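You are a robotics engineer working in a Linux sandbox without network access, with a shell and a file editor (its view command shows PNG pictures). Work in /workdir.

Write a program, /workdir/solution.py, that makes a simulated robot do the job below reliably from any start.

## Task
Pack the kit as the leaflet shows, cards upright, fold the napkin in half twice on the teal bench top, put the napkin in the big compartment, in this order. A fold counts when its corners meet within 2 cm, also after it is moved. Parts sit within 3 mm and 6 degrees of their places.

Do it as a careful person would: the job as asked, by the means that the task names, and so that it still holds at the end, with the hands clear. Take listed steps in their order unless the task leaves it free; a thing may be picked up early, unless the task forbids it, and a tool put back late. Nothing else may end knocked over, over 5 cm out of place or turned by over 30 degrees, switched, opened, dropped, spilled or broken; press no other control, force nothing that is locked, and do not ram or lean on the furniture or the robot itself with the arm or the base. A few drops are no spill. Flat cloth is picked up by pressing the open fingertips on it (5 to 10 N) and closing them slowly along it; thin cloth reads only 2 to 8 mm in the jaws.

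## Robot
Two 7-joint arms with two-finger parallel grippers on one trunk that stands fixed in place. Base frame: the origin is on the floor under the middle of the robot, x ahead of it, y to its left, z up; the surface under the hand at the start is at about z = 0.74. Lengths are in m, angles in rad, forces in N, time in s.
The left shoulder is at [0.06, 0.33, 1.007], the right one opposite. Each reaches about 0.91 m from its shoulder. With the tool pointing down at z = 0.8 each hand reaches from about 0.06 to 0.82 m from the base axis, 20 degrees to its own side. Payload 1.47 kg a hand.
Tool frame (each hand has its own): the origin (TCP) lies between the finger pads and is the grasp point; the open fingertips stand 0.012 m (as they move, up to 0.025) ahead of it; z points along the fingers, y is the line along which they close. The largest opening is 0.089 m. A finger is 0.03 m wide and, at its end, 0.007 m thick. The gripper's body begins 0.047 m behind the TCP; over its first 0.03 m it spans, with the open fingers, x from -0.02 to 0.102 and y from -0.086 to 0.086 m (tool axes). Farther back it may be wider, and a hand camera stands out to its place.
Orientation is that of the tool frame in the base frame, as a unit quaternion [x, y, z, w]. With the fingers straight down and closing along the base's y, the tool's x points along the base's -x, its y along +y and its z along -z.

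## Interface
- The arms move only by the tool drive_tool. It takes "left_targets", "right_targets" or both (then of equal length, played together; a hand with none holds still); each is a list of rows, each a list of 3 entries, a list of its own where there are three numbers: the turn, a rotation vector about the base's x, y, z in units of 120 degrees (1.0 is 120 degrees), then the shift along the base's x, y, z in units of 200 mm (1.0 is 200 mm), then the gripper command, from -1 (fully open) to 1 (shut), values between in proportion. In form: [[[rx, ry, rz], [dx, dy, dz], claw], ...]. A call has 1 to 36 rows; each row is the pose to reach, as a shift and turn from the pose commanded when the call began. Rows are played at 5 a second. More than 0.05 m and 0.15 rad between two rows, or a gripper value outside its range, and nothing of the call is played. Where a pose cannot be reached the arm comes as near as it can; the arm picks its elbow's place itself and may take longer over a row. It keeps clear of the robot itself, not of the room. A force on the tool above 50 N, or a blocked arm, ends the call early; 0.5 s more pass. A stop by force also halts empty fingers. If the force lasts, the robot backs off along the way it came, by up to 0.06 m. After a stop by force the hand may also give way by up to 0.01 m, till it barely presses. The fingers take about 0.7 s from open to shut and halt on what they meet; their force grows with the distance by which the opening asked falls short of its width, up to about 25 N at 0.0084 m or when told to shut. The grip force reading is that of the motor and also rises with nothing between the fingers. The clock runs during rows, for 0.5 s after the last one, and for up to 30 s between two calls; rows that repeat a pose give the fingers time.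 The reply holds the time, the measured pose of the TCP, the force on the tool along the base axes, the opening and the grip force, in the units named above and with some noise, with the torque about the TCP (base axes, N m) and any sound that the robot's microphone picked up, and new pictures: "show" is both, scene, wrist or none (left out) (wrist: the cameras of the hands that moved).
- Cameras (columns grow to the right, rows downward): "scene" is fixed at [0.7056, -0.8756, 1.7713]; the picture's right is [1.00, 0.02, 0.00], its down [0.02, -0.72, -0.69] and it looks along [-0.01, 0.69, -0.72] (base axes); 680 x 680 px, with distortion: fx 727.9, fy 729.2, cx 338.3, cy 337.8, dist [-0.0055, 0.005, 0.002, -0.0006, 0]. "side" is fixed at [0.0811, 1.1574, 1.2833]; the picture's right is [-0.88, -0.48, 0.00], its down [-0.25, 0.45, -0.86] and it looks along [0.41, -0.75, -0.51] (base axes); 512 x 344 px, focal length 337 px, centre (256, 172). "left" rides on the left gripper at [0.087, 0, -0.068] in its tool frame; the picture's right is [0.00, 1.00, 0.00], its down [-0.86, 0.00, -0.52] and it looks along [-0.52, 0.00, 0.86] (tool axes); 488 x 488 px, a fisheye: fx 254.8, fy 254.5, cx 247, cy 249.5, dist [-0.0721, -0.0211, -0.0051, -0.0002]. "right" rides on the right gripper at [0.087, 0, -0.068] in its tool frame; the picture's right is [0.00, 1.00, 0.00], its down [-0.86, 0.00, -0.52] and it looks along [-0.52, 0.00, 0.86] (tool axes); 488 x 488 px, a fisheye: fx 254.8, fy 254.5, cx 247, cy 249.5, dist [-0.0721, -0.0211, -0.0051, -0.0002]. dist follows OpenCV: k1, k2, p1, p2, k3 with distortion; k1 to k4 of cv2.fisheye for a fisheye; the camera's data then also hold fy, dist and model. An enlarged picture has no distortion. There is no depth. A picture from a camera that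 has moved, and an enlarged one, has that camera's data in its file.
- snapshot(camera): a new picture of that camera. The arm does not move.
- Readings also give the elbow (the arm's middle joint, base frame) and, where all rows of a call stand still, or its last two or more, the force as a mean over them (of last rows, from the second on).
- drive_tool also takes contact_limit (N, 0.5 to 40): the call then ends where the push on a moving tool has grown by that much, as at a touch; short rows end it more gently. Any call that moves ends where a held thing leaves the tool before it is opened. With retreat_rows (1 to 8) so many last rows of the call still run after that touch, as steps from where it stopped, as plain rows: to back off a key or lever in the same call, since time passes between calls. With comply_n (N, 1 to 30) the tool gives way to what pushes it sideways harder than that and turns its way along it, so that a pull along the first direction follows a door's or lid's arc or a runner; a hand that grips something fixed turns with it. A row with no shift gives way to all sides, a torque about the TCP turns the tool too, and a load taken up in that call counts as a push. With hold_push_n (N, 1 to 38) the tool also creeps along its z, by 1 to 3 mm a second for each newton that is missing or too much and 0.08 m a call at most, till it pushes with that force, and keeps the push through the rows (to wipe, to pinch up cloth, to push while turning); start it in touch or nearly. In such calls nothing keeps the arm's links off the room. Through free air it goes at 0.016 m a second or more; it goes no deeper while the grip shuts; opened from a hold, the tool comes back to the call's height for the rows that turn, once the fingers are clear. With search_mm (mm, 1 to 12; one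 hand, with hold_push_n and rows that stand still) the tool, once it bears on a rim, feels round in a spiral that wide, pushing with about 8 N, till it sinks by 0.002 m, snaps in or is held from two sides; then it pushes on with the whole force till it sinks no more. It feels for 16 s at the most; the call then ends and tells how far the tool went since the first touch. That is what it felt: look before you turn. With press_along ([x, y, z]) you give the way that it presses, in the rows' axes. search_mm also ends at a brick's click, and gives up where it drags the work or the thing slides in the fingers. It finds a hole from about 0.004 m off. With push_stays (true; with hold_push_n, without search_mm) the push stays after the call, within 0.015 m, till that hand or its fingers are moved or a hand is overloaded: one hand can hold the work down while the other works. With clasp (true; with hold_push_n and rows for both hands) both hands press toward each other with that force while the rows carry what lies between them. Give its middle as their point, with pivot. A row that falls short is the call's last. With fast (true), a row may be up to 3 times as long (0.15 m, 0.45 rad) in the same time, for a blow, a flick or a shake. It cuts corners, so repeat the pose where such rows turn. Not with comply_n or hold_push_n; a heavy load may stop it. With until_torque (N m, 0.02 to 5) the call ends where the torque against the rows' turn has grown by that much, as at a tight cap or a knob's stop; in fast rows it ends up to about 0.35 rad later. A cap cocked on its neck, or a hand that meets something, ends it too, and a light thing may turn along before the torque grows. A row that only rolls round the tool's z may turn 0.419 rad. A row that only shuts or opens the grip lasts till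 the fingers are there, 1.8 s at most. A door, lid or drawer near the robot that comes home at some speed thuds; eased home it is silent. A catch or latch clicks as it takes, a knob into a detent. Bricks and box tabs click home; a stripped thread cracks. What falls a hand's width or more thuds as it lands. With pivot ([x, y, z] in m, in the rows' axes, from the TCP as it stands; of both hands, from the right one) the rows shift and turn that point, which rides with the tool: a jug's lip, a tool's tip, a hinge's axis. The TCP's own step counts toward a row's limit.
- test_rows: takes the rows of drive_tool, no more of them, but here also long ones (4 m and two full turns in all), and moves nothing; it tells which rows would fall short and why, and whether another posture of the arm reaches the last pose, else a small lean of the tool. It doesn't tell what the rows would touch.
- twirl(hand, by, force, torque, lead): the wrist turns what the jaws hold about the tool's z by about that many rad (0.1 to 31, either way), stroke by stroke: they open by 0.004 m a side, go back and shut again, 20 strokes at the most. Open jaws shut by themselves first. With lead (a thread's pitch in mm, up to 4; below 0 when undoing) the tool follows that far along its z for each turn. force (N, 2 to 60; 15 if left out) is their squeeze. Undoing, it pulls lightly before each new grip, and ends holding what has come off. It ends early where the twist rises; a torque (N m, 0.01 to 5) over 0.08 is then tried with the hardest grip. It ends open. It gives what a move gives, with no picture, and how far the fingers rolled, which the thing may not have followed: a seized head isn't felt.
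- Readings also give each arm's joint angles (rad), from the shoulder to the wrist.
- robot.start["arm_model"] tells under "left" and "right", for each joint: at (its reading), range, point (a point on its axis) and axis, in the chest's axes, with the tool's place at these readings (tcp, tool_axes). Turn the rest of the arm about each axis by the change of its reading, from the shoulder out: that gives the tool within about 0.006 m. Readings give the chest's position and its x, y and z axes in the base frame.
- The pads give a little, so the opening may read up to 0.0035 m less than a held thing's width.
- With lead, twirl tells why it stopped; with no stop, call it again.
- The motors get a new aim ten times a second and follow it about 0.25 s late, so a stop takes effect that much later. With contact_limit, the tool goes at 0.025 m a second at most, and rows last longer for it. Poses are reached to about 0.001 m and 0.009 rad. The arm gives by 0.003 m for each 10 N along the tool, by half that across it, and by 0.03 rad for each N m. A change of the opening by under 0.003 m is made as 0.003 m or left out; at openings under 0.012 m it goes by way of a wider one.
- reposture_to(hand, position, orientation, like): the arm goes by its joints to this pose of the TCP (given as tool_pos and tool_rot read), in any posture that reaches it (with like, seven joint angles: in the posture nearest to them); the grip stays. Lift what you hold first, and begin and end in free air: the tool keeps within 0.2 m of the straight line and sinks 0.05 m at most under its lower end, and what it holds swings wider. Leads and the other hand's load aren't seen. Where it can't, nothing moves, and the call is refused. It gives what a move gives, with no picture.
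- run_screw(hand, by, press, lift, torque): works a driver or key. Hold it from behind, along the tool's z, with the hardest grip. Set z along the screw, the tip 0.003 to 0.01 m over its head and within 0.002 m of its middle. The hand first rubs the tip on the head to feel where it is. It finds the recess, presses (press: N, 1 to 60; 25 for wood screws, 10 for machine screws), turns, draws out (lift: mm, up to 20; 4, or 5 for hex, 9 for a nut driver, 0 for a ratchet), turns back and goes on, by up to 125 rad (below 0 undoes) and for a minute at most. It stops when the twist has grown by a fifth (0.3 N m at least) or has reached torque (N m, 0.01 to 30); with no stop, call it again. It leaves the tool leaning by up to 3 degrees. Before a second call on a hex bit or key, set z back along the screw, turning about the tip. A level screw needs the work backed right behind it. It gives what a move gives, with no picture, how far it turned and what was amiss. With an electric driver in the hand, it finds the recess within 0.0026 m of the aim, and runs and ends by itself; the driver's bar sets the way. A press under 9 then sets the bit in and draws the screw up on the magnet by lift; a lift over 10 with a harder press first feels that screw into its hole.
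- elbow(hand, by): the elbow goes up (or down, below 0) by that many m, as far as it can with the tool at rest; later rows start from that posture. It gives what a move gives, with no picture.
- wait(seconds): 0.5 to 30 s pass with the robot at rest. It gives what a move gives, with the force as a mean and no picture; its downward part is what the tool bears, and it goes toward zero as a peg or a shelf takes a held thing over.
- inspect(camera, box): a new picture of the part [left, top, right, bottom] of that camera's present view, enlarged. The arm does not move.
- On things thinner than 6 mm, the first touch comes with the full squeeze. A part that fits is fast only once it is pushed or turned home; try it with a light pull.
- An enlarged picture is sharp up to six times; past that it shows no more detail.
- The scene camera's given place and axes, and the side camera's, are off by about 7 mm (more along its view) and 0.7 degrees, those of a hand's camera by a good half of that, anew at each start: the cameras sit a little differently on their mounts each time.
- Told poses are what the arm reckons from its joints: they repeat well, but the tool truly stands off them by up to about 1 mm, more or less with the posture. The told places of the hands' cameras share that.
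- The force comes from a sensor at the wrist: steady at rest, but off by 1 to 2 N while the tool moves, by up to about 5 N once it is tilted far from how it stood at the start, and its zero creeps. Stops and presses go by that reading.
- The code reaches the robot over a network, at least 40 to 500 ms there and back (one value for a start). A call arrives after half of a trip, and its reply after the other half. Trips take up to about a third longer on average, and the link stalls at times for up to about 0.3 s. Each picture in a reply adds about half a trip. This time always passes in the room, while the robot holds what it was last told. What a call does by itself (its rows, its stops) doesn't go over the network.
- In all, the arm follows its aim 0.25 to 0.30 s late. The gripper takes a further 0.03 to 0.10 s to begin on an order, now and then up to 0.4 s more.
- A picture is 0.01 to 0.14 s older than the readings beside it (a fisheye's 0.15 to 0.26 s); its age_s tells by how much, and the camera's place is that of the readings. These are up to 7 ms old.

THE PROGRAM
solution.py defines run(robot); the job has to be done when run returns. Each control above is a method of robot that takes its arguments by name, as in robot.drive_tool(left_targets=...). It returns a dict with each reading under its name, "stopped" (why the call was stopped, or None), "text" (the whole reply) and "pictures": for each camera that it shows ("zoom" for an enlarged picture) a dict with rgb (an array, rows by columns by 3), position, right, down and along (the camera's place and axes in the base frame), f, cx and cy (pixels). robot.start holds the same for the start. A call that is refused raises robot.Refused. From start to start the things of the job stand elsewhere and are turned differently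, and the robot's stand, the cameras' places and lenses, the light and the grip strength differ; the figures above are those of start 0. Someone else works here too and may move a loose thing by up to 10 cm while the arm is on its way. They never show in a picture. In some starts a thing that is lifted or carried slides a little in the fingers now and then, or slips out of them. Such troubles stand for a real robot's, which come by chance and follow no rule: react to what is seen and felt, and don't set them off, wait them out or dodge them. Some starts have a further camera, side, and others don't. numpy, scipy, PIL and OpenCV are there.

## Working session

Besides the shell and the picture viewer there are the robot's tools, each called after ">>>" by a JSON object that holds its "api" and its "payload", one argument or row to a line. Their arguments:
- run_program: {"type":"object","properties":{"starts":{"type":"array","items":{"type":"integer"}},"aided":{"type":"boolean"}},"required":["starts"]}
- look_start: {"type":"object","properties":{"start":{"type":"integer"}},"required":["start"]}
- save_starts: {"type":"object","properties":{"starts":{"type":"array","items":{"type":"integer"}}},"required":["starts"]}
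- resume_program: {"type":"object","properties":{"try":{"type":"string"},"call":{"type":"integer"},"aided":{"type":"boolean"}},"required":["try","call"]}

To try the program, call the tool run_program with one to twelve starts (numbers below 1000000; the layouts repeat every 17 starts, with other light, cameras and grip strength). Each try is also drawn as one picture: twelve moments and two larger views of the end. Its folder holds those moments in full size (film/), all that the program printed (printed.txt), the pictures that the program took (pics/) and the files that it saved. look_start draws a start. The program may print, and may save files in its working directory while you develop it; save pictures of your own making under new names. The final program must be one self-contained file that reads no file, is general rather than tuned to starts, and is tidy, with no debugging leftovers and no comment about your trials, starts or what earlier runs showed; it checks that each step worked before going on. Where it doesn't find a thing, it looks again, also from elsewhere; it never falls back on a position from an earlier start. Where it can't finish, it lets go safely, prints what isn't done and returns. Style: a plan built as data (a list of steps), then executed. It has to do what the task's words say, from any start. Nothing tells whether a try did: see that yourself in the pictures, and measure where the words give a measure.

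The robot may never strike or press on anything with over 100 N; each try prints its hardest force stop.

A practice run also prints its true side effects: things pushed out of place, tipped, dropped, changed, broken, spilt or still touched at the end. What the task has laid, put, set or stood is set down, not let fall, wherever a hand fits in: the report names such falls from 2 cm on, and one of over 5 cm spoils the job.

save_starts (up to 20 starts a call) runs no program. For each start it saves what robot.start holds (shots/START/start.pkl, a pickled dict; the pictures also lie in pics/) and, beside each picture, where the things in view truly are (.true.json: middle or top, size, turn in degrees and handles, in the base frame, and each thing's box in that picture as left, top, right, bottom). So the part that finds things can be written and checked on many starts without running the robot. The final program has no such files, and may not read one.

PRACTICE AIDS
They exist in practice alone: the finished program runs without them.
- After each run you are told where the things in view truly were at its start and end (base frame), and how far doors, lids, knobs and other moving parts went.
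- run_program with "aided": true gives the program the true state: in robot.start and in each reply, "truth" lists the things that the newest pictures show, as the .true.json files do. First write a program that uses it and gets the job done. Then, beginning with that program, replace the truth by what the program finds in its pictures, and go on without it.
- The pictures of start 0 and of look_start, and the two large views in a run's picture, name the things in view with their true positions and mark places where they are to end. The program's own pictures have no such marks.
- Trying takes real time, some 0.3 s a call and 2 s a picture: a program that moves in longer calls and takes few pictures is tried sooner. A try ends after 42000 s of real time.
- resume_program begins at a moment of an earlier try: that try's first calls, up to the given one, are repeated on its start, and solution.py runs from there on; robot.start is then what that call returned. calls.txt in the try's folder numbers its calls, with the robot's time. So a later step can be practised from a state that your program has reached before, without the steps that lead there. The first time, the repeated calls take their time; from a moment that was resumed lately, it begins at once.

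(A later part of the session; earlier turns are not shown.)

```bash
cd /workdir && cat dev/p2_edges.py dev/p3_kit.py dev/p4_parts.py
```

```text
# ---------------------------------------------------------------- fitting outlines to pictures

def edge(a, b, outward, sign=0, step=0.004):
    """Rows of point, tangent, outward direction and sign (+1: brighter outward, 0: either)."""
    a, b = np.array(a, float), np.array(b, float)
    count = max(2, int(norm(b - a) / step))
    points = a + (b - a) * ((np.arange(count) + 0.5) / count)[:, None]
    return np.hstack([points, np.tile([*unit(b - a), *outward, sign], (count, 1))])


def ring(centre, radius, sign=0, count=28):
    angles = (np.arange(count) + 0.3) * 2 * np.pi / count
    out = np.stack([np.cos(angles), np.sin(angles), 0 * angles], 1)
    return np.hstack([centre + radius * out, np.cross(UP, out), out, np.full((count, 1), sign)])


def gripper_mask(view):
    """The pixels that the hand's own fingers and body may cover."""
    half = view.width / 2
    tip = fingertip(view.width) + 0.0015
    lumps = [corners([-0.04, -0.05, -0.09], [0.022, 0.05, -0.042])]
    for side in (-1, 1):
        lumps += [corners([-0.0165, half - 0.001, tip - 0.04], [0.0165, half + 0.0082, tip]) * [1, side, 1],
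                  corners([-0.012, half, tip - 0.05], [0.012, half + 0.014, tip - 0.018]) * [1, side, 1],
                  corners([-0.02, half - 0.002, -0.06], [0.02, half + 0.03, tip - 0.036]) * [1, side, 1]]
    return cover(view, [view.tcp(lump) for lump in lumps])


def fingertip(width):
    """How far the fingertips stand ahead of the TCP."""
    return np.sqrt(0.055 ** 2 - (width / 2 - 0.01) ** 2) - 0.031


def tips_at(point, yaw, tilt, width):
    """The tool pose that has the fingertips just on this point."""
    pose = tool(point, yaw, tilt)
    return pose + (0.015 * abs(np.sin(tilt)) * UP - fingertip(width) * pose.R[:, 2])


def cover(view, lumps, mask=None):
    """Marks the pixels covered by convex lumps, each given by its corners."""
    mask = np.zeros(view.rgb.shape[:2], np.uint8) if mask is None else mask
    for lump in lumps:
        lump = np.vstack([lump, (lump + np.roll(lump, 1, 0)) / 2, (lump + np.roll(lump, 2, 0)) / 2])
        ahead = (lump - view.eye.p) @ view.eye.R[:, 2] > 0.01
        if ahead.sum() > 2:
            pixels = np.clip(view.project(lump[ahead]), -4000, 4000)
            cv2.fillConvexPoly(mask, cv2.convexHull(pixels.round().astype(np.int32)), 1)
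    return mask


def across(view, rows, eye, mask):
    """The rows of an outline that can be seen, with their pixels, normals and pixels per metre."""
    pixels = view.project(rows[:, :3], eye)
    along = unit(view.project(rows[:, :3] + 1e-4 * rows[:, 3:6], eye) - pixels)
    normals = along[:, ::-1] * [-1, 1]
    outward = ((view.project(rows[:, :3] + 1e-4 * rows[:, 6:9], eye) - pixels) * normals).sum(1)
    normals *= np.where(outward < 0, -1, 1)[:, None]
    seen = view.inside(pixels, 5) & (sample(mask, pixels) == 0) & ((rows[:, :3] - eye.p) @ eye.R[:, 2] > 0.02)
    scale = view.f[0] / np.median(norm(rows[:, :3] - eye.p, axis=1)) if len(rows) else 1.0
    return rows[seen], pixels[seen], normals[seen], scale


def contrast(change, signs):
    """The strength of an edge from the change of colour over it."""
    either = norm(change, axis=-1) / np.sqrt(3)
    return np.where(signs == 0, either, signs * change.mean(-1))


def trace(view, rows, eye, mask, reach):
    """Looks for the picture's edge within reach (m) of each point of the outline."""
    rows, pixels, normals, scale = across(view, rows, eye, mask)
    reach = max(reach * scale, 2.5)
    step = max(0.5, reach / 16)
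    image = cv2.GaussianBlur(view.rgb.astype(np.float32), (0, 0), max(0.7, step))
    offsets = np.arange(-int(reach / step) - 2, int(reach / step) + 3) * step
    line = pixels[:, None] + normals[:, None] * offsets[:, None]
    sideways = 1.5 * normals[:, None, ::-1] * [-1, 1]
    colours = sum(sample(image, line + k * sideways) for k in (-1, 0, 1)) / 3
    change = (colours[:, 3:] - colours[:, :-3]) * 120 / (colours[:, 3:] + colours[:, :-3] + 60).mean(-1, keepdims=True)
    strength = contrast(change, rows[:, 9:10])
    offsets = (offsets[3:] + offsets[:-3]) / 2
    peaks = strength[:, 1:-1] * (strength[:, 1:-1] >= np.maximum(strength[:, :-2], strength[:, 2:]))
    best = (np.sqrt(np.maximum(peaks, 0)) * np.exp(-(offsets[1:-1] / reach) ** 2)).argmax(1) + 1
    a, b, c = (strength[np.arange(len(best)), best + k] for k in (-1, 0, 1))
    shift = offsets[best] + step * np.clip((a - c) / np.minimum(2 * (a - 2 * b + c), -1e-6), -1, 1)
    weight = np.clip((b - 2.5) / 5, 0, 1) * (b >= np.maximum(a, c))
    return rows[:, :3], pixels + normals * shift[:, None], normals, weight, scale


def fit(terms, spread, reaches, start=None):
    """Finds the small changes x that lay outlines onto the edges in pictures.

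    A term is (view, mask, outline, eye): eye(x) is the camera's pose in the outline's frame, and
    outline(eye) the rows to look for. spread tells how far each entry of x may be from zero.
    Returns x, the share of the outlines that was met, and how many points were in view.
    """
    spread = np.array(spread, float)
    x = np.zeros(len(spread)) if start is None else np.array(start, float)
    for reach in reaches:
        marks = [trace(view, outline(eye(x)), eye(x), mask, reach) for view, mask, outline, eye in terms]
        weights = np.concatenate([mark[3] for mark in marks])
        scales = np.concatenate([np.full(len(mark[3]), mark[4]) for mark in marks])
        if len(weights) < 8:
            return x, 0.0, len(weights)

        def misses(x):
            return np.concatenate([((view.project(mark[0], eye(x)) - mark[1]) * mark[2]).sum(1)
                                   for (view, _, _, eye), mark in zip(terms, marks)])

        miss = misses(x)
        J = np.stack([(misses(x + 1e-5 * e) - miss) / 1e-5 for e in np.eye(len(x))], 1)
        change = np.zeros(len(x))
        for softness in (1, 0.5, 0.25, 0.25):
            w = weights / (1 + ((miss + J @ change) / np.maximum(0.6, softness * reach * scales)) ** 2) ** 2
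            change = -np.linalg.solve(J.T @ (J * w[:, None]) + np.diag(spread ** -2), J.T @ (w * miss) + x / spread ** 2)
        x = x + change
    met = (weights > 0.2) & (abs(miss + J @ change) < np.maximum(1.0, 0.0005 * scales))
    return x, met.mean(), len(met)


# ---------------------------------------------------------------- colours

def tones(view):
    """Each pixel's redness, blueness and brightness in logarithms, relative to the bench top."""
    logs = np.log(cv2.GaussianBlur(view.rgb.astype(np.float32), (0, 0), 0.7) + 10)
    tone = np.dstack([logs[..., 0] - logs[..., 1], logs[..., 2] - logs[..., 1], logs.mean(2)])
    spots = tone[::4, ::4].reshape(-1, 3)
    teal = spots[(spots[:, 0] < -0.2) & (spots[:, 1] > -0.22)]
    return tone - (np.median(teal, 0) if len(teal) > 50 else np.median(spots, 0))


def likeness(tone, colour):
    """From 0 to 1, how well the tones agree with a colour given as ranges."""
    low, high = np.array(colour).T
    return np.exp(-((np.maximum(0, np.maximum(low - tone, tone - high)) / [0.07, 0.07, 0.14]) ** 2).sum(-1))


class Chart:
    """What several views show over a part of the bench, as maps at chosen heights."""

    def __init__(self, views, low, high, cell=0.003):
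        self.cell = cell
        xs, ys = (np.arange(low[k], high[k], cell) for k in (0, 1))
        self.grid = np.stack([*np.meshgrid(xs, ys, indexing='ij'), np.full((len(xs), len(ys)), BENCH)], -1)
        self.views = [(view, tones(view), gripper_mask(view)) for view in views]
        self.layers = {}

    def seen(self, height):
        """For each view, the tones of the cells at this height and which cells it shows."""
        if height not in self.layers:
            self.layers[height] = []
            for view, tone, mask in self.views:
                pixels = view.project(self.grid + height * UP)
                seen = view.inside(pixels) & (sample(mask, pixels) == 0)
                self.layers[height].append((sample(tone, pixels), seen))
        return self.layers[height]

    def layer(self, height, colour):
        """How much the views agree that each cell at this height has the colour."""
        votes = sum(likeness(tone, colour) * seen for tone, seen in self.seen(height))
        count = sum(seen for _, seen in self.seen(height))
        return ((votes / np.maximum(count, 1.15)) ** 2).astype(np.float32)

    def stencil(self, size, yaw):
        """Averages over a disc (one size) or rectangle (two), less a band round it."""
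        reach = int((norm(size) / 2 + 0.02) / self.cell)
        spots = np.stack(np.meshgrid(*[np.arange(-reach, reach + 1) * self.cell] * 2, indexing='ij'), -1)
        if len(size) == 1:
            beyond = norm(spots, axis=-1) - size[0] / 2
        else:
            beyond = (abs(spots @ turn([0, 0, yaw])[:2, :2]) - np.array(size) / 2).max(-1)
        inner = np.clip(0.5 - beyond / self.cell, 0, 1)
        band = (beyond > 0.003) & (beyond < 0.013)
        return (inner / inner.sum() - band / band.sum()).astype(np.float32)

    def guesses(self, patches, count, allowed=None):
        """The likeliest poses of a thing with these patches (height, colour, size), with their scores."""
        yaws = [0.0] if len(patches[0][2]) == 1 else rad(np.arange(-90, 90, 3))
        maps = [self.layer(height, colour) for height, colour, _ in patches]
        scores = np.array([sum(cv2.filter2D(layer, -1, self.stencil(patch[2], yaw), borderType=cv2.BORDER_CONSTANT)
                               for layer, patch in zip(maps, patches)) / len(maps) for yaw in yaws])
        best = scores.max(0) * (1 if allowed is None else allowed)
        found = []
        for _ in range(count):
            cell = np.unravel_index(best.argmax(), best.shape)
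            found.append((upright(self.grid[cell], yaws[scores[:, cell[0], cell[1]].argmax()]), float(best[cell])))
            best[norm(self.grid - self.grid[cell], axis=-1) < 0.02] = -1
        return found


# ---------------------------------------------------------------- the kit

# Colours as ranges of redness, blueness and brightness relative to the bench top.
GREEN = ((0.0, 0.2), (-0.8, -0.38), (-0.1, 0.7))
YELLOW = ((0.38, 0.55), (-1.1, -0.55), (0.2, 0.8))
RED = ((0.85, 1.5), (-0.42, -0.12), (-0.35, 0.3))
BLACK = ((0.28, 0.4), (-0.05, 0.03), (-0.95, -0.25))
WHITE = ((0.22, 0.34), (-0.03, 0.04), (0.7, 1.1))
IVORY = ((0.27, 0.37), (-0.14, -0.07), (0.0, 0.9))
WOOD = ((0.4, 0.53), (-0.3, -0.19), (-0.15, 0.7))
GOLD = ((0.42, 0.58), (-0.92, -0.62), (-0.55, 0.35))
AMBER = ((0.56, 0.9), (-0.6, -0.14), (-0.8, 0.05))
FOREST = ((-0.16, 0.08), (-0.23, -0.14), (-0.95, 0.1))
PAPER = ((0.22, 0.37), (-0.14, 0.04), (0.0, 1.1))
WALNUT = ((0.4, 0.56), (-0.18, -0.07), (-0.8, -0.15))

# The box's frame: x runs toward the holes, y to the left, and z starts on the bench.
FLOOR, TRAY, RIM, LEDGE = 0.006, 0.0222, 0.036, 0.0175
BACK_ROW, FRONT_ROW, PITCH = 0.1442, 0.0883, 0.053
HOLES = ([(BACK_ROW, (1.5 - k) * PITCH, r) for k, r in enumerate((0.021, 0.021, 0.019, 0.0175))]
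         + [(FRONT_ROW, (1.5 - k) * PITCH, 0.016) for k in range(4)])
SLOT_LINE = -0.1729
SLOTS = ((0.0359, 0.0916, 0.004), (-0.0577, 0.0495, 0.005))     # middle, length, width
GUIDE_LINE = 0.0555
BAY = np.array([-0.055, 0.0, FLOOR])                            # the middle of the big compartment
RACK = 0.016                                                    # the height of the cards' racks on the bench
BOX_PATCHES = [(0.03, (*WOOD[:2], (-1.0, 0.9)), (0.346, 0.236))]


def box_rows():
    far, near, half, wall = 0.18, -0.1656, 0.11775, 0.0075
    rows = [ring([x, y, TRAY], r, 1) for x, y, r in HOLES]
    for x, out in ((far, 1), (near, -1)):
        rows += [edge([x, -0.114, RIM], [x, 0.114, RIM], [out, 0, 0], -1, 0.006),
                 edge([x - out * wall, -0.105, RIM], [x - out * wall, 0.105, RIM], [-out, 0, 0], -1, 0.006)]
    for out in (-1, 1):
        rows += [edge([near + 0.004, out * half, z], [far - 0.004, out * half, z], [0, out, 0], sign, 0.006)
                 for z, sign in ((RIM, -1), (0, 0))]
        for y, length, width in SLOTS:
            x, end = SLOT_LINE + out * width / 2, y + out * length / 2
            rows += [edge([x, y - length / 2 + 0.002, LEDGE], [x, y + length / 2 - 0.002, LEDGE], [out, 0, 0], 1, 0.003),
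                     edge([SLOT_LINE - 0.001, end, LEDGE], [SLOT_LINE + 0.001, end, LEDGE], [0, out, 0], 1, 0.0006)]
    return np.vstack(rows)


BOX_ROWS = box_rows()


def box_outline(eye):
    """The box's edges that stand out from this place: its silhouette, holes and slots."""
    points, sight = BOX_ROWS[:, :3], eye.p - BOX_ROWS[:, :3]
    at_rim = points + sight * ((RIM - points[:, 2]) / sight[:, 2])[:, None]
    facing = (sight * BOX_ROWS[:, 6:9]).sum(1)
    rim = (points[:, 2] == RIM) & (facing < -0.005 * (BOX_ROWS[:, 7] == 0))
    foot = (points[:, 2] == 0) & (facing >= 0)
    hole = (points[:, 2] == TRAY) & (at_rim[:, 0] < 0.170) & (abs(at_rim[:, 1]) < 0.108)
    slot = (points[:, 2] == LEDGE) & (at_rim[:, 0] < -0.1675)
    return BOX_ROWS[rim | foot | hole | slot]


def finger_rows(width):
    """The edges of the fingers against the background, in the tool frame."""
    half, tip = width / 2, 0.0187
    rows = []
    for s in (-1, 1):
        rows += [edge([0.015, s * (half + 0.007), tip - 0.014], [0.015, s * (half + 0.007), tip - 0.001], [0, s, 0], 1, 0.0006),
                 edge([0.015, s * (half + 0.0026), tip], [0.015, s * (half + 0.0064), tip], [0, 0, 1], 1, 0.0002)]
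    return np.vstack(rows)


def flat(x):
    """A change of (x, y, yaw) as a nudge of a pose."""
    return [x[0], x[1], 0, 0, 0, x[2]]


def find_box(view, last=None):
    """The box's pose from one wide picture, or None; the search also starts from where it was last seen."""
    best, mask = (0.45, None), gripper_mask(view)
    blobs = Chart([view], (0.2, -0.55), (1.0, 0.45), 0.005).guesses(BOX_PATCHES, 2)
    guesses = [pose.nudged(flat([x, y, yaw])).nudged(flat([-0.007, 0, 0]))
               for pose, _ in blobs for x in (0, -0.015, 0.015) for y in (0, -0.015, 0.015) for yaw in (0, np.pi)]
    for guess in [last] * bool(last) + guesses:
        term = (view, mask, box_outline, lambda x: guess.nudged(flat(x)).inv() @ view.eye.nudged(x[3:]))
        x, met, count = fit([term], [0.01, 0.01, 0.05] + [0.003] * 6, (0.012, 0.008, 0.005, 0.003))
        if met > best[0] and count > 150:
            best = (met, guess.nudged(flat(x)))
        if best[0] > 0.7:
            break
    return best[1]


def solve_mount(views, finger_view, box):
    """The camera's offset from its told place, the box's pose, and how well both outlines were met."""
    def box_eye(k, view):
        return lambda x: box.nudged([*x[6:9], 0, 0, x[9]]).inv() @ view.told.nudged(x[:6] + x[10 + 6 * k:16 + 6 * k])

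    spread = [0.005] * 3 + [0.007] * 3 + [0.01, 0.01, 0.0005, 0.03] + ([0.0003] * 3 + [0.0004] * 3) * len(views)
    terms = [(view, gripper_mask(view), box_outline, box_eye(k, view)) for k, view in enumerate(views)]
    x, _, _ = fit(terms, spread, (0.009, 0.007, 0.005, 0.003, 0.002))
    rows, clear = finger_rows(finger_view.width), np.zeros(finger_view.rgb.shape[:2], np.uint8)
    mount = finger_view.tcp.inv() @ finger_view.told
    terms.append((finger_view, clear, lambda eye: rows, lambda x: mount.nudged(x[:6])))
    x, met, _ = fit(terms, spread, (0.003, 0.002, 0.0015, 0.001), x)
    fingers_met = fit([(finger_view, clear, lambda eye: rows, lambda _: mount.nudged(x[:6]))], [1], [0.001])[1]
    return x[:6], box.nudged([*x[6:8], 0, 0, 0, x[9]]), min(met, fingers_met)


# ---------------------------------------------------------------- the parts

class Part:
    """A part of the kit. Its frame starts under its foot, and seat is that frame's place in the box.

    The patches (height, colour, size) tell how it looks from above. The fingers reach down to one of
    the heights in depths, each with its cost. It sinks by socket into its seat, the last of that by
    drop on its own where the fingers cannot follow.
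    """

    def __init__(self, name, seat, socket, depths, patches, drop=0.0):
        self.name, self.seat, self.socket, self.patches = name, seat, socket, patches
        self.depths, self.drop = depths, drop
        self.pose, self.packed = None, False

    def grips(self):
        """The ways to hold it: (the tool's pose in its frame, the width held, how awkward that is)."""
        for depth, shallow in self.depths.items():
            for yaw, width, awkward in self.holds(depth):
                for tilt in rad(np.arange(0, 56, 5)):
                    corner = np.array([0.023 * np.sin(tilt) - 0.015 * np.cos(tilt), 0, -0.023 * np.cos(tilt) - 0.015 * np.sin(tilt)])
                    pose = upright(depth * UP, yaw) @ tool([-max(corner[0], 0), 0, -corner[2]], 0, tilt)
                    yield pose, width, awkward + shallow + ((tilt - rad(22)) / rad(20)) ** 2


class Round(Part):
    """A container, given by its profile (r, z in mm) and the heights at which its colour changes."""

    rest, turns, sole = 0.0, rad(np.arange(0, 360, 10)), np.zeros((1, 3))

    def __init__(self, name, hole, profile, bands, depths, patches, drop=0.0):
        super().__init__(name, Pose([*HOLES[hole][:2], FLOOR]), TRAY - FLOOR, depths, patches, drop)
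        self.r, self.z = np.array(profile, float).T * MM
        self.bands, self.height = np.array(bands) * MM, self.z[-1]
        levels = np.union1d(self.z, np.arange(0.01, self.height, 0.01))
        self.cloud = np.vstack([ring(z * UP, self.radius(z), count=16)[:, :3] for z in levels])

    def radius(self, z):
        return np.interp(z, self.z, self.r, -1, -1)

    def holds(self, depth):
        return [(0.0, 2 * self.radius(np.linspace(depth, self.height, 40)).max(), 0)]

    def outline(self, eye, sunk=0.0):
        """The rings and flank lines that stand out from this place."""
        levels = np.concatenate([self.z, self.bands])
        slopes = np.diff(self.r) / np.diff(self.z)
        below, above = (np.array([1e3, *slopes, -1e3])[np.searchsorted(self.z, levels + step)] for step in (-1e-6, 1e-6))
        rows = []
        for k, z in enumerate(levels):
            circle = ring(z * UP, self.radius(z), count=40)
            sight = eye.p - circle[:, :3]
            low, high = ((sight * circle[:, 6:9]).sum(1) > slope * sight[:, 2] for slope in (below[k], above[k]))
            rows.append(circle[low | high if k >= len(self.z) else (low != high) & (below[k] > above[k])])
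        for k, slope in enumerate(slopes):
            share = (self.r[k] + slope * (eye.p[2] - self.z[k])) / (norm(eye.p[:2]) + 1e-9)
            for side in (-1, 1) if abs(share) < 0.9 else ():
                out = heading(bearing(eye.p) + side * np.arccos(share))
                rows.append(edge(*[self.r[j] * out + self.z[j] * UP for j in (k, k + 1)], out, step=0.0025))
        rows = np.vstack(rows)
        rays = rows[:, None, :3] + unit(eye.p - rows[:, None, :3]) * np.arange(0.002, 0.11, 0.003)[:, None]
        return rows[(norm(rays[..., :2], axis=-1) > self.radius(rays[..., 2]) - 0.0003).all(1) & (rows[:, 2] >= sunk)]


class Flat(Part):
    """A card or board that stands in a rack, with its x along its length."""

    rest, turns = 0.004, (0.0, np.pi)

    def __init__(self, name, place, size, mouth, depths, patches):
        super().__init__(name, upright(place, np.pi / 2), mouth - place[2], depths, patches)
        self.length, self.thickness, self.height = np.array(size) * MM
        self.sole = np.array([[-0.5, 0, 0], [0.5, 0, 0]]) * self.length
        self.cloud = np.array([[x, y * self.thickness / 2, z] for y in (-1, 1)
                               for x in np.linspace(-0.5, 0.5, size[0] // 6) * self.length
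                               for z in np.linspace(0, self.height, 5)])

    def holds(self, depth):
        by_faces = [(yaw, self.thickness, 0) for yaw in (0, np.pi)]
        return by_faces + [(yaw, self.length, 1) for yaw in (-np.pi / 2, np.pi / 2) if self.length < 0.07]

    def outline(self, eye, sunk=0.0):
        """The edges between the faces that are seen from this place and those that are not."""
        half = np.array([self.length, self.thickness, self.height - sunk]) / 2
        middle, rows = (sunk + half[2]) * UP, []
        for axes in (np.roll(np.eye(3), k, 0) for k in range(3)):
            for one, other in (axes[1:] * [[a], [b]] for a in (-1, 1) for b in (-1, 1)):
                centre = middle + half * (one + other)
                if ((eye.p - centre) @ one > 0) != ((eye.p - centre) @ other > 0):
                    reach = half * axes[0] - 0.0005 * axes[0]
                    rows.append(edge(centre - reach, centre + reach, unit(one + other), step=np.clip(norm(reach) / 15, 0.0003, 0.004)))
        return np.vstack(rows)


def kit():
    """The parts in the leaflet's order."""
    def jar(name, hole, colour):
        return Round(name, hole, [(15, 0), (15, 48), (13, 53), (14.4, 54.5), (14.4, 65), (13.6, 66)], [29, 39.6],
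                     {0.033: 0, 0.042: 1}, [(0.065, colour, [0.029])])

    return [
        Flat('divider', (GUIDE_LINE, 0, FLOOR), (218, 6, 46), RIM, {0.02: 0},
             [(height, FOREST, [0.218, 0.008]) for height in (0.03, 0.046)]),
        Round('garlic bulb', 0, [(15, 0), (18, 5.5), (19.3, 9), (19.5, 19.5), (17, 27.5), (10, 36), (4, 42), (3, 52)], [],
              {0.011: 0, 0.016: 4}, [(0.022, IVORY, [0.037])], drop=0.0105),
        Round('salt pot', 1, [(20, 0), (20, 56.5), (19, 58)], [25, 41.8, 50], {0.026: 0, 0.034: 1}, [(0.057, WHITE, [0.04])]),
        Round('vinegar bottle', 2, [(18, 0), (18, 66), (14, 77), (8.2, 85), (7.7, 96), (9, 97), (9, 107)], [29, 55],
              {0.088: 0}, [(0.105, GOLD, [0.018]), (0.072, AMBER, [0.034])]),
        Round('tamper', 3, [(16.5, 0), (16.5, 31.5), (9, 42), (8.4, 69), (11, 83), (6, 90)], [],
              {0.062: 0}, [(0.084, WOOD, [0.021]), (0.025, WOOD, [0.033])]),
        jar('dill jar', 4, GREEN), jar('mustard jar', 5, YELLOW), jar('chilli jar', 6, RED), jar('peppercorn jar', 7, BLACK),
        Flat('gift card', (SLOT_LINE, SLOTS[0][0], 0.004), (90, 3, 58), RACK, {0.035: 0},
             [(height, PAPER, [0.09, 0.006]) for height in (0.03, 0.055)]),
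        Flat('price ticket', (SLOT_LINE, SLOTS[1][0], 0.004), (48, 4, 50), RACK, {0.0345: 0},
             [(0.015, WALNUT, [0.06, 0.032]), (0.048, BLACK, [0.048, 0.006])])]


def locate(part, views, pose, reaches, others=(), sunk=None, lean=0.0):
    """Lays the outline of a standing part onto the pictures; gives its pose and the share that was met."""
    sunk = sunk or (RACK - part.rest if part.rest else 0.0)
    terms = []
    for view in views:
        nearer = [other.pose(other.cloud) for other in others if norm(other.pose.p - view.eye.p) < norm(pose.p - view.eye.p)]
        terms.append((view, cover(view, nearer, gripper_mask(view)), lambda eye: part.outline(eye, sunk),
                      lambda x, view=view: pose.nudged(x).inv() @ view.eye))
    x, met, count = fit(terms, np.array([0.01, 0.01, 0, lean, 0, 0.1 if part.rest else 0]) + 1e-6, reaches)
    return pose.nudged(x), met * (count > 12)


def locate_near(part, views, pose, reaches, others=(), lean=0.0):
    """The same, tried again from starts that are turned and shifted."""
    best = locate(part, views, pose, reaches, others, lean=lean)
    for step in np.array([[0, 0, 0.1], [0, 0.004, 0], [0.005, 0, 0]])[0 if part.rest else 1:]:
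        middle = best[0]
        for k in (-1, 1, -2, 2, -3, 3):
            if best[1] < (0.98 if part.rest else 0.8):
                found = locate(part, views, middle.nudged(flat(k * step)), reaches, others, lean=lean)
                best = found if found[1] > best[1] + 0.02 else best
    return best


def spot_parts(parts, views, box):
    """Finds the parts on the bench: by their colours first, then by their outlines. Gives those not found."""
    chart = Chart(views, (0.2, box.p[1] - 0.56), (1.02, box.p[1] + 0.12))
    x, y, _ = np.moveaxis(box.inv()(chart.grid), -1, 0)
    beside = (abs(x) > 0.19) | (abs(y) > 0.13)
    guesses = []
    for part in parts:
        for pose, colour in chart.guesses(part.patches, 3, beside):
            if colour > 0.1:
                pose, met = locate(part, views, pose + part.rest * UP, (0.005, 0.003, 0.002))
                guesses.append((colour + met, met, part, pose))
    missing, taken = list(parts), []
    for score, met, part, pose in sorted(guesses, key=lambda guess: -guess[0]):
        if part in missing and met > 0.35 and all(norm(pose.p - other) > 0.025 for other in taken):
            part.pose = locate_near(part, views, pose, (0.004, 0.003, 0.002))[0]
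            missing.remove(part)
            taken.append(pose.p)
    spot_parts.guesses = guesses
    return missing
```

```bash
cd /workdir && cat dev/p5_plan.py dev/p6_pack.py
```

```text
# ---------------------------------------------------------------- choosing a grasp

def box_cloud():
    """Points on the box's walls and guide posts."""
    lines = []
    for x0, x1, y, z in ((-0.166, 0.18, 0.118, RIM), (-0.1578, 0.1722, 0.11, RIM), (-0.1578, 0.1722, 0.11, 0.028)):
        loop = np.array([[x0, -y, z], [x1, -y, z], [x1, y, z], [x0, y, z]])
        lines += [edge(a, b, UP)[:, :3] for a, b in zip(loop, np.roll(loop, 1, 0))]
    return np.vstack(lines + [corners([0.047, -0.1045, RIM], [0.064, 0.1045, RIM])])


BOX_CLOUD = box_cloud()


class Room:
    """What a hand has to keep clear of: the bench, the box and points on the things about."""

    def __init__(self, box, points):
        self.box, self.points = box, points

    def near(self, pose):
        return Room(self.box, self.points[norm(self.points - pose.p, axis=1) < 0.22])

    def ground(self, points):
        """The height of the bench, the box's floor or its tray under each point."""
        x, y, _ = np.moveaxis(self.box.inv()(points), -1, 0)
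        return BENCH + ((abs(x - 0.007) < 0.17) & (abs(y) < 0.115)) * np.where(x > GUIDE_LINE + 0.003, TRAY, FLOOR)

    def gaps(self, pose, width, opening):
        """How far a hand is from the things and from the ground, while its fingers move between two widths."""
        inner, outer, tip = width / 2, opening / 2, max(fingertip(width), fingertip(opening))
        low, high = np.array([[[-0.015, inner, tip - 0.04], [0.015, outer + 0.007, tip]],
                              [[-0.009, inner, tip - 0.05], [0.009, outer + 0.015, tip - 0.01]],
                              [[-0.018, inner, -0.06], [0.018, outer + 0.04, tip - 0.037]],
                              [[-0.02, 0, -0.077], [0.102, 0.05, -0.047]],
                              [[-0.045, 0, -0.3], [0.11, 0.075, -0.077]]]).transpose(1, 0, 2)
        local = pose.inv()(self.points)[:, None]
        local[..., 1] = abs(local[..., 1])
        hull = pose(np.where(corners([0, 0, 0], [1, 1, 1])[:, None], high, low * [1, 0, 1] - high * [0, 1, 0]).reshape(-1, 3))
        return (norm(np.maximum(0, np.maximum(low - local, local - high)), axis=-1).min(initial=1.0),
                (hull[:, 2] - self.ground(hull)).min())


class Stance:
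    """One way for a hand to stand at a part, with its cost."""

    def __init__(self, hand, pose, grip, width, play, room):
        self.hand, self.pose, self.tool, self.width = hand, pose, pose @ grip, width
        self.opening = max(width + 2 * play, 0.013)
        self.cost = np.inf
        swing, spare = hand.arm.swing(self.tool), hand.arm.spare(self.tool + 0.06 * UP)
        if abs(swing) < rad(115) and spare > 0.008:
            gap, above = room.gaps(self.tool, width, self.opening)
            if gap > 0.4 * play and above > 0:
                self.cost = (swing / rad(50)) ** 2 + 8 * max(0, 1 - gap / (2 * play)) ** 2 + 4 * max(0, 1 - spare / 0.03) ** 2

    @cached_property
    def strain(self):
        """The further cost of a posture with the wrist nearly straight, or folded close to the trunk."""
        joints = self.hand.arm.posture(self.tool)
        if joints is None or self.tool([0, 0, -0.25])[0] < 0.2:
            return np.inf
        return 30 * max(0, 0.3 - joints[5]) + 8 * max(0, joints[3] - 2.3)


def choose(hands, part, goal, room):
    """The best pair of stances, with one grip, to take the part where it is and to set it at the goal."""
    def stances(hand, pose, grip, width, play):
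        near = room.near(pose)
        every = [Stance(hand, pose @ upright(0 * UP, yaw), grip, width, play, near) for yaw in part.turns]
        return sorted((stance for stance in every if stance.cost < np.inf), key=lambda stance: stance.cost)[:8]

    options = []
    for hand in hands:
        for grip, width, awkward in part.grips():
            takes = stances(hand, part.pose, grip, width, 0.004)
            sets = stances(hand, goal, grip, width, 0.0018) if takes else []
            options += [(awkward + take.cost + put.cost + (hand.side > 0), take, put) for take in takes for put in sets]
    best, least = None, np.inf
    for cost, take, put in sorted(options, key=lambda option: option[0]):
        if cost < least and cost + take.strain < least and cost + take.strain + put.strain < least:
            best, least = (take, put), cost + take.strain + put.strain
    choose.cost = least
    return best


# ---------------------------------------------------------------- packing

class Hold:
    """A part in the fingers, with its pose in the tool frame.

    Later changes are measured against how it looked when it was gripped, so that errors of its model drop out.
    A card between the pads shows only its edge, so it is felt rather than looked at.
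    """

    def __init__(self, hand, part):
        self.hand, self.part, self.width, self.pose = hand, part, hand.width, hand.pose.inv() @ part.pose
        self.edge_on = self.width < 0.01
        if self.edge_on:
            square = turn(np.cross(self.pose.R[:, 1], [0, np.sign(self.pose.R[1, 1]), 0]))
            self.pose = Pose(self.pose.p * [1, 0, 1], square @ self.pose.R)
        else:
            view = self.look()
            self.pose = view.tcp.inv() @ locate(part, [view], part.pose, (0.002, 0.001, 0.0007), lean=0.01 * bool(part.rest))[0]
            self.seen, self.clear = self.match(view, self.pose, (0.001, 0.0005, 0.003), (0.001, 0.0007))

    @property
    def place(self):
        return self.hand.pose @ self.pose

    def keep(self, stopped):
        """Passes on why a move stopped, unless the part is gone."""
        if 'left the tool' in (stopped or '') or self.hand.width < 0.5 * self.width:
            raise Slipped(f'the {self.part.name} slipped out of the fingers')
        return stopped

    def move(self, *places, **options):
        return self.keep(self.hand.move(*[place @ self.pose.inv() for place in places], **options))

    def sink(self, level, limit):
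        """Lowers the part's foot toward a height till it meets so much force; gives the height it is at."""
        self.move(self.place.at_height(level), pace=0.006, contact_limit=limit)
        return self.place.p[2]

    def look(self):
        points = self.pose(self.part.cloud)
        return self.hand.look(self.hand.pose(points[points[:, 0] > -0.06]), pad=10)

    def match(self, view, start, freedom, reaches):
        """Fits the outline, free by so much to sink, to shift level and to turn between the pads."""
        def moved(x):
            return Pose(x[0] * down + x[1] * np.cross([0, 1, 0], down) + [0, x[2], 0], turn([x[3], x[4], x[5]])) @ start

        def outline(eye):
            rows = self.part.outline(eye)
            return rows[rows[:, 2] > RACK] if self.part.rest else rows

        down, eye = -view.tcp.R[2], view.tcp.inv() @ view.eye
        spread = [*freedom[:2], 0.0005, 0.001, freedom[2], 0.001]
        x, met, count = fit([(view, gripper_mask(view), outline, lambda x: moved(x).inv() @ eye)], spread, reaches)
        return moved(x), met * (count > 12)

    def check(self, view=None):
        """Looks whether the part has slid or turned in the fingers; tells if it was made out."""
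        view = view or self.look()
        down = -view.tcp.R[2]
        tries = [self.match(view, self.seen + drop * down, (0.01, 0.0001, 0.001), (0.002, 0.001, 0.0007))
                 for drop in (0, 0.004, 0.008, 0.013)]
        seen, met = max(tries, key=lambda found: found[1])
        self.how = 'sunk', round(met, 2)
        if met < self.clear - 0.12:
            tries = [self.match(view, Pose(drop * down, turn([0, pitch, 0])) @ self.seen, (0.01, 0.01, 0.2), (0.004, 0.002, 0.001, 0.0007))
                     for drop in (0, 0.006, 0.012) for pitch in (0, -0.08, 0.08, -0.16, 0.16)]
            seen, met = max([(seen, met + 0.1)] + tries, key=lambda found: found[1])
            self.how += ('free', round(max(t[1] for t in tries), 2))
        if met > 0.4:
            self.pose, self.seen = seen @ self.seen.inv() @ self.pose, seen
        return met > 0.4


class Packer:
    """Keeps track of the box and the parts, and sets the parts into their seats."""

    def __init__(self, rig):
        self.rig, self.box = rig, None
        self.parts = {part.name: part for part in kit()}

    def others(self, part=None):
        return [other for other in self.parts.values() if other is not part and other.pose]

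    def room(self, part):
        return Room(self.box, np.vstack([self.box(BOX_CLOUD)] + [other.pose(other.cloud) for other in self.others(part)]))

    def place_box(self, box):
        self.box = box
        for part in self.parts.values():
            if part.packed:
                part.pose = box @ part.seat

    def seek_box(self, hand):
        for x, y in ((0.58, 0.1 * hand.side), (0.6, -0.1 * hand.side), (0.45, 0), (0.7, 0.2 * hand.side)):
            hand.go(viewpoint([x, y, BENCH], -0.3 * hand.side, rad(20), 0.45), hold=2)
            box = find_box(hand.look())
            if box:
                return self.place_box(box)
        raise Trouble('the box is not to be seen')

    def calibrate(self, name):
        """Works out how the hand's camera really sits, from views of the box and of the fingers."""
        hand = getattr(self.rig, name)
        self.rig.other(hand).park()
        for _ in range(3):
            self.seek_box(hand)
            views, azimuth = [], hand.arm.azimuth(self.box.p)
            for yaw, tilt, distance, x in ((0, 31, 0.36, -0.04), (-45, 15, 0.3, -0.05), (45, 15, 0.3, -0.05),
                                           (0, 45, 0.3, 0.08), (0, 20, 0.22, -0.02)):
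                hand.move(viewpoint(self.box([x, 0, 0.02]), azimuth + rad(yaw), rad(tilt), distance), hold=2)
                views.append(hand.look(self.box(BOX_CLOUD)))
            hand.grip(0.06)
            fingers = hand.look(hand.pose(corners([-0.015, -0.04, -0.01], [0.015, 0.04, 0.025])))
            hand.grip(OPEN)
            fix, box, met = solve_mount(views, fingers, self.box)
            say(name, 'cal', fix * 1000, met)
            if met > 0.5:
                hand.fix = fix
                return self.place_box(box)
        raise Trouble(f'the {name} camera cannot be calibrated')

    def survey(self):
        """Looks over the bench beside the box till every part still to be packed is found."""
        hand, views = self.rig.right, []
        self.rig.left.park()
        hand.grip(OPEN)
        for spots in SURVEYS:
            for x, y, yaw, tilt in spots:
                hand.go(hand.arm.eased(overhead([x, self.box.p[1] + y, BENCH], rad(yaw), 0.33, rad(tilt))), hold=3)
                views.append(hand.look())
            missing = spot_parts([part for part in self.parts.values() if not part.packed], views, self.box)
            say('survey', [part.name for part in missing])
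            if not missing:
                return
        raise Trouble('not found: ' + ', '.join(part.name for part in missing))

    def approach(self, part, take):
        """Takes the hand over the part and looks at it closely; tells if it stands as expected."""
        hand, expected = take.hand, part.pose
        self.rig.other(hand).park()
        hand.grip(take.opening + 0.03)
        stations, views = [take.tool + 0.06 * UP], []
        if take.width < 0.01:
            aside = part.pose.R[:, 1] * np.sign(part.pose.R[:, 1] @ (hand.arm.shoulder - part.pose.p))
            stations.insert(0, hand.arm.eased((take.tool + 0.12 * aside).at_height(CRUISE)))
        for station in stations:
            stopped = hand.go(station, hold=3)
            views.append(hand.look(part.pose(part.cloud), pad=14))
        pose, met = locate_near(part, views, part.pose, (0.004, 0.003, 0.002, 0.001, 0.0007), self.others(part), 0.01 * bool(part.rest))
        say(' pre', stopped, (expected.inv() @ pose).p * 1000, np.degrees(wrap(pose.yaw - expected.yaw)), met)
        if met < 0.5:
            self.survey()
            return False
        part.pose = pose
        return expected.gap(pose)[0] < 0.005 and expected.gap(pose)[1] < 0.1

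    def take(self, part, take, grip):
        """Grips the part; gives the hold, or None."""
        hand = take.hand
        hand.grip(take.opening)
        stopped = hand.move(grip + 0.03 * UP, grip, pace=0.02, contact_limit=4)
        if not stopped:
            hand.grip(0)
            if abs(hand.width - take.width) < 0.003:
                hold = Hold(hand, part)
                say(' grip', hand.width - take.width, ((hand.pose @ hold.pose).p - part.pose.p) * 1000, hold.edge_on or hold.clear)
                if hold.edge_on or hold.clear > 0.4:
                    return hold
        say(' NO GRIP', stopped, hand.width)
        hand.grip(take.opening)
        hand.move(hand.pose + 0.06 * UP, pace=0.02)
        return None

    def carry(self, hold, goal):
        """Takes the part over its goal, just high enough to pass over what stands in between."""
        hand, start, points = hold.hand, hold.place, self.room(hold.part).points
        way = (goal.p - start.p)[:2]
        shares = np.clip((points[:, :2] - start.p[:2]) @ way / (way @ way + 1e-9), 0, 1)
        aside = norm(points[:, :2] - start.p[:2] - shares[:, None] * way, axis=1) - norm(hold.part.cloud[:, :2], axis=1).max()
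        foot = max(BENCH + 0.06, points[aside < 0.03, 2].max(initial=0) + 0.02, points[aside < 0.15, 2].max(initial=0) - 0.025)
        hold.move(start.at_height(max(start.p[2], min(foot, start.p[2] + 0.02))), pace=0.012)
        stations = hand.route(goal @ hold.pose.inv(), foot + hand.pose.p[2] - hold.place.p[2])
        hold.keep(hand.travel(stations, 0.035))
        hold.keep(hand.move(stations[-1], hold=1))

    def sight_box(self, hold, seat):
        """Takes the box's pose anew as this hand sees it over the seat, and follows the box if it has been moved."""
        for _ in range(3):
            view = hold.hand.look(self.box(seat(corners([-0.1, -0.1, 0.016], [0.1, 0.1, 0.016]))))
            lumps = [other.pose(other.cloud) for other in self.others(hold.part)] + [hold.place(hold.part.cloud)]
            hidden = cv2.dilate(cover(view, lumps, gripper_mask(view)), np.ones((5, 5)))
            x, met, count = fit([(view, hidden, box_outline, lambda x: self.box.nudged(x).inv() @ view.eye)],
                                [0.003, 0.003, 0.001, 0.0005, 0.0005, 0.02], (0.005, 0.003, 0.002, 0.001, 0.0007))
            say(' box', x * 1000, met, count)
            if met > 0.5 and count > 12:
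                self.place_box(self.box.nudged(flat(x[[0, 1, 5]])))
                return
            hold.keep(hold.hand.move(hold.hand.arm.eased(hold.hand.pose + 0.15 * UP), hold=2))
            self.place_box(find_box(hold.hand.look(), self.box) or self.box)
            self.carry(hold, self.box @ seat)
        raise Trouble('the box is not to be made out')

    def tamp(self, hold, seat):
        """Presses a card's edge on the box's near wall, which sets it level in the fingers and tells how low it hangs."""
        wall = self.box @ Pose([-0.1617, seat.p[1], RIM], seat.R)
        self.carry(hold, wall)
        level = hold.sink(wall.p[2] - 0.004, 12)
        say(' tamp', (level - wall.p[2]) * 1000)
        hold.pose = hold.hand.pose.inv() @ hold.place.at_height(wall.p[2])
        self.carry(hold, self.box @ seat)

    def lower(self, hold, goal):
        """Lowers the part into its seat, circling under a light push if it meets the edge; tells if it went in."""
        hand, part, floor = hold.hand, hold.part, goal.p[2]
        mouth, target = part.socket - part.drop, floor - 0.004 * (not part.drop)
        for k in range(4):
            stopped = hold.move(goal + (mouth + 0.012 - 0.0015 * k) * UP, pace=0.015, hold=1, contact_limit=4)
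            if stopped or abs((goal.inv() @ hold.place)(part.sole) - part.sole)[:, :2].max() < 0.0005:
                break
        heights = [hold.sink(target, 2) - floor]
        for radius in (0.0012, 0.0012, 0.0018, 0.0024):
            if heights[-1] > 0.55 * mouth:
                middle = (goal @ hold.pose.inv()).at_height(hand.pose.p[2])
                circle = [middle + radius * heading(goal.yaw + k * np.pi / 4) for k in range(2, 11)]
                hold.keep(hand.play(circle + [middle], hold_push_n=2 if mouth > 0.02 else 3, press_along=[0, 0, -1]))
                heights.append(hold.place.p[2] - floor)
        if 0.001 < heights[-1] < mouth - 0.002:
            heights.append(hold.sink(target, 7) - floor)
        say(' lower', k, np.array(heights) * 1000, (goal.inv() @ hold.place).p[:2] * 1000)
        if heights[-1] < 0.0045 or heights[0] - heights[-1] > max(mouth - 0.003, 0.008):
            if hold.edge_on or not part.rest or hold.check() and norm((goal.inv() @ hold.place).p[:2]) < 0.004:
                return True
        hold.move(hold.place.at_height(floor + mouth + 0.025), pace=0.01)
        return False

    def insert(self, hold, seat):
        for attempt in range(5):
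            before = hold.pose
            if not hold.edge_on:
                ok = hold.check()
                say(' held', ok, (hold.pose.p - before.p) @ hold.hand.pose.R.T * 1000, turn_of(hold.pose.R @ before.R.T) * 1000, hold.how[1:])
            elif attempt:
                self.tamp(hold, seat)
            self.sight_box(hold, seat)
            probe(self, hold.part, hold.hand, hold.pose)
            if self.lower(hold, self.box @ seat):
                return
        raise Trouble(f'the {hold.part.name} does not go into its seat')

    def straighten(self, hand, part, top):
        """Nudges a card that leans in its slot upright, between fingers that do not quite grip it."""
        hand.grip(0.016)
        hand.move(top + -0.012 * UP, pace=0.01, hold=1)
        self.rig.grip([hand], part.thickness + 0.0025, rows=4)
        hand.grip(0.016)

    def sits(self, hand, part):
        """Tells if the part stands where it was set: a card by a touch on its top, a container by a look."""
        if part.rest:
            top = part.pose(part.height * UP)
            yaw = hand.arm.azimuth(top) + wrap(part.pose.yaw - hand.arm.azimuth(top), np.pi)
            tap = hand.arm.eased(tips_at(top, yaw, 0.0, 0))
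            hand.grip(0)
            hand.move(tap + 0.025 * UP)
            probe(self, part, None, None)
            touched = hand.move(tap + -0.007 * UP, pace=0.006, contact_limit=5)
            excess = hand.pose(corners([-0.015, 0, fingertip(0)], [0.015, 0, fingertip(0)]))[:, 2].min() - top[2]
            hand.move(tap + 0.008 * UP)
            if touched and part.socket < 0.02:
                self.straighten(hand, part, tap)
            hand.move(hand.pose + 0.04 * UP, pace=0.02)
            say(' tap', bool(touched), excess * 1000)
            probe(self, part, None, None)
            return bool(touched) and abs(excess) < 0.003
        view = hand.look(part.pose(part.cloud), pad=10)
        seen, met = locate(part, [view], part.pose, (0.003, 0.002, 0.001), self.others(part), part.socket)
        say(' sits', (part.pose.inv() @ seen).p * 1000, met)
        return met > 0.4 and seen.gap(part.pose)[0] < 0.004

    def plan(self, part):
        """The stances to take the part to its seat, or else to stand it in the big compartment for another grip."""
        for goal in [part.seat + part.drop * UP] + [Pose(BAY)] * (not part.rest):
            pair = choose(self.rig.hands, part, self.box @ goal, self.room(part))
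            if pair:
                return *pair, goal.p[0] != BAY[0]
        raise Trouble(f'no hand can take the {part.name} to its seat')

    def pack(self, name):
        part = self.parts[name]
        for _ in range(6):
            take, put, final = self.plan(part)
            hand, grip, seat = take.hand, take.pose.inv() @ take.tool, self.box.inv() @ put.pose
            say(name, hand.name, np.degrees(np.arccos(-take.tool.R[2, 2])), choose.cost, final)
            part.pose = take.pose
            hold = self.approach(part, take) and self.take(part, take, part.pose @ grip)
            if not hold:
                continue
            self.carry(hold, self.box @ seat)
            if final:
                self.insert(hold, seat)
            else:
                hold.sink(put.pose.p[2] - 0.004, 3)
            hand.grip(put.opening)
            hand.move(hand.pose + 0.06 * UP, pace=0.02, hold=1)
            part.pose, part.packed = self.box @ seat + -part.drop * final * UP, final
            if final:
                if not self.sits(hand, part):
                    print('NOT SITTING', name)
                return
        raise Trouble(f'the {name} cannot be packed')


# Where the camera stands to look over the parts: x, y from the box, yaw and tilt in degrees.
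SURVEYS = (((0.36, -0.27, 0, 10), (0.52, -0.36, 0, 17), (0.64, -0.2, 0, 23), (0.79, -0.3, 0, 31)),
           ((0.72, -0.42, -20, 25), (0.8, -0.14, 20, 33), (0.45, -0.15, 40, 12), (0.33, -0.42, -30, 8)))
```

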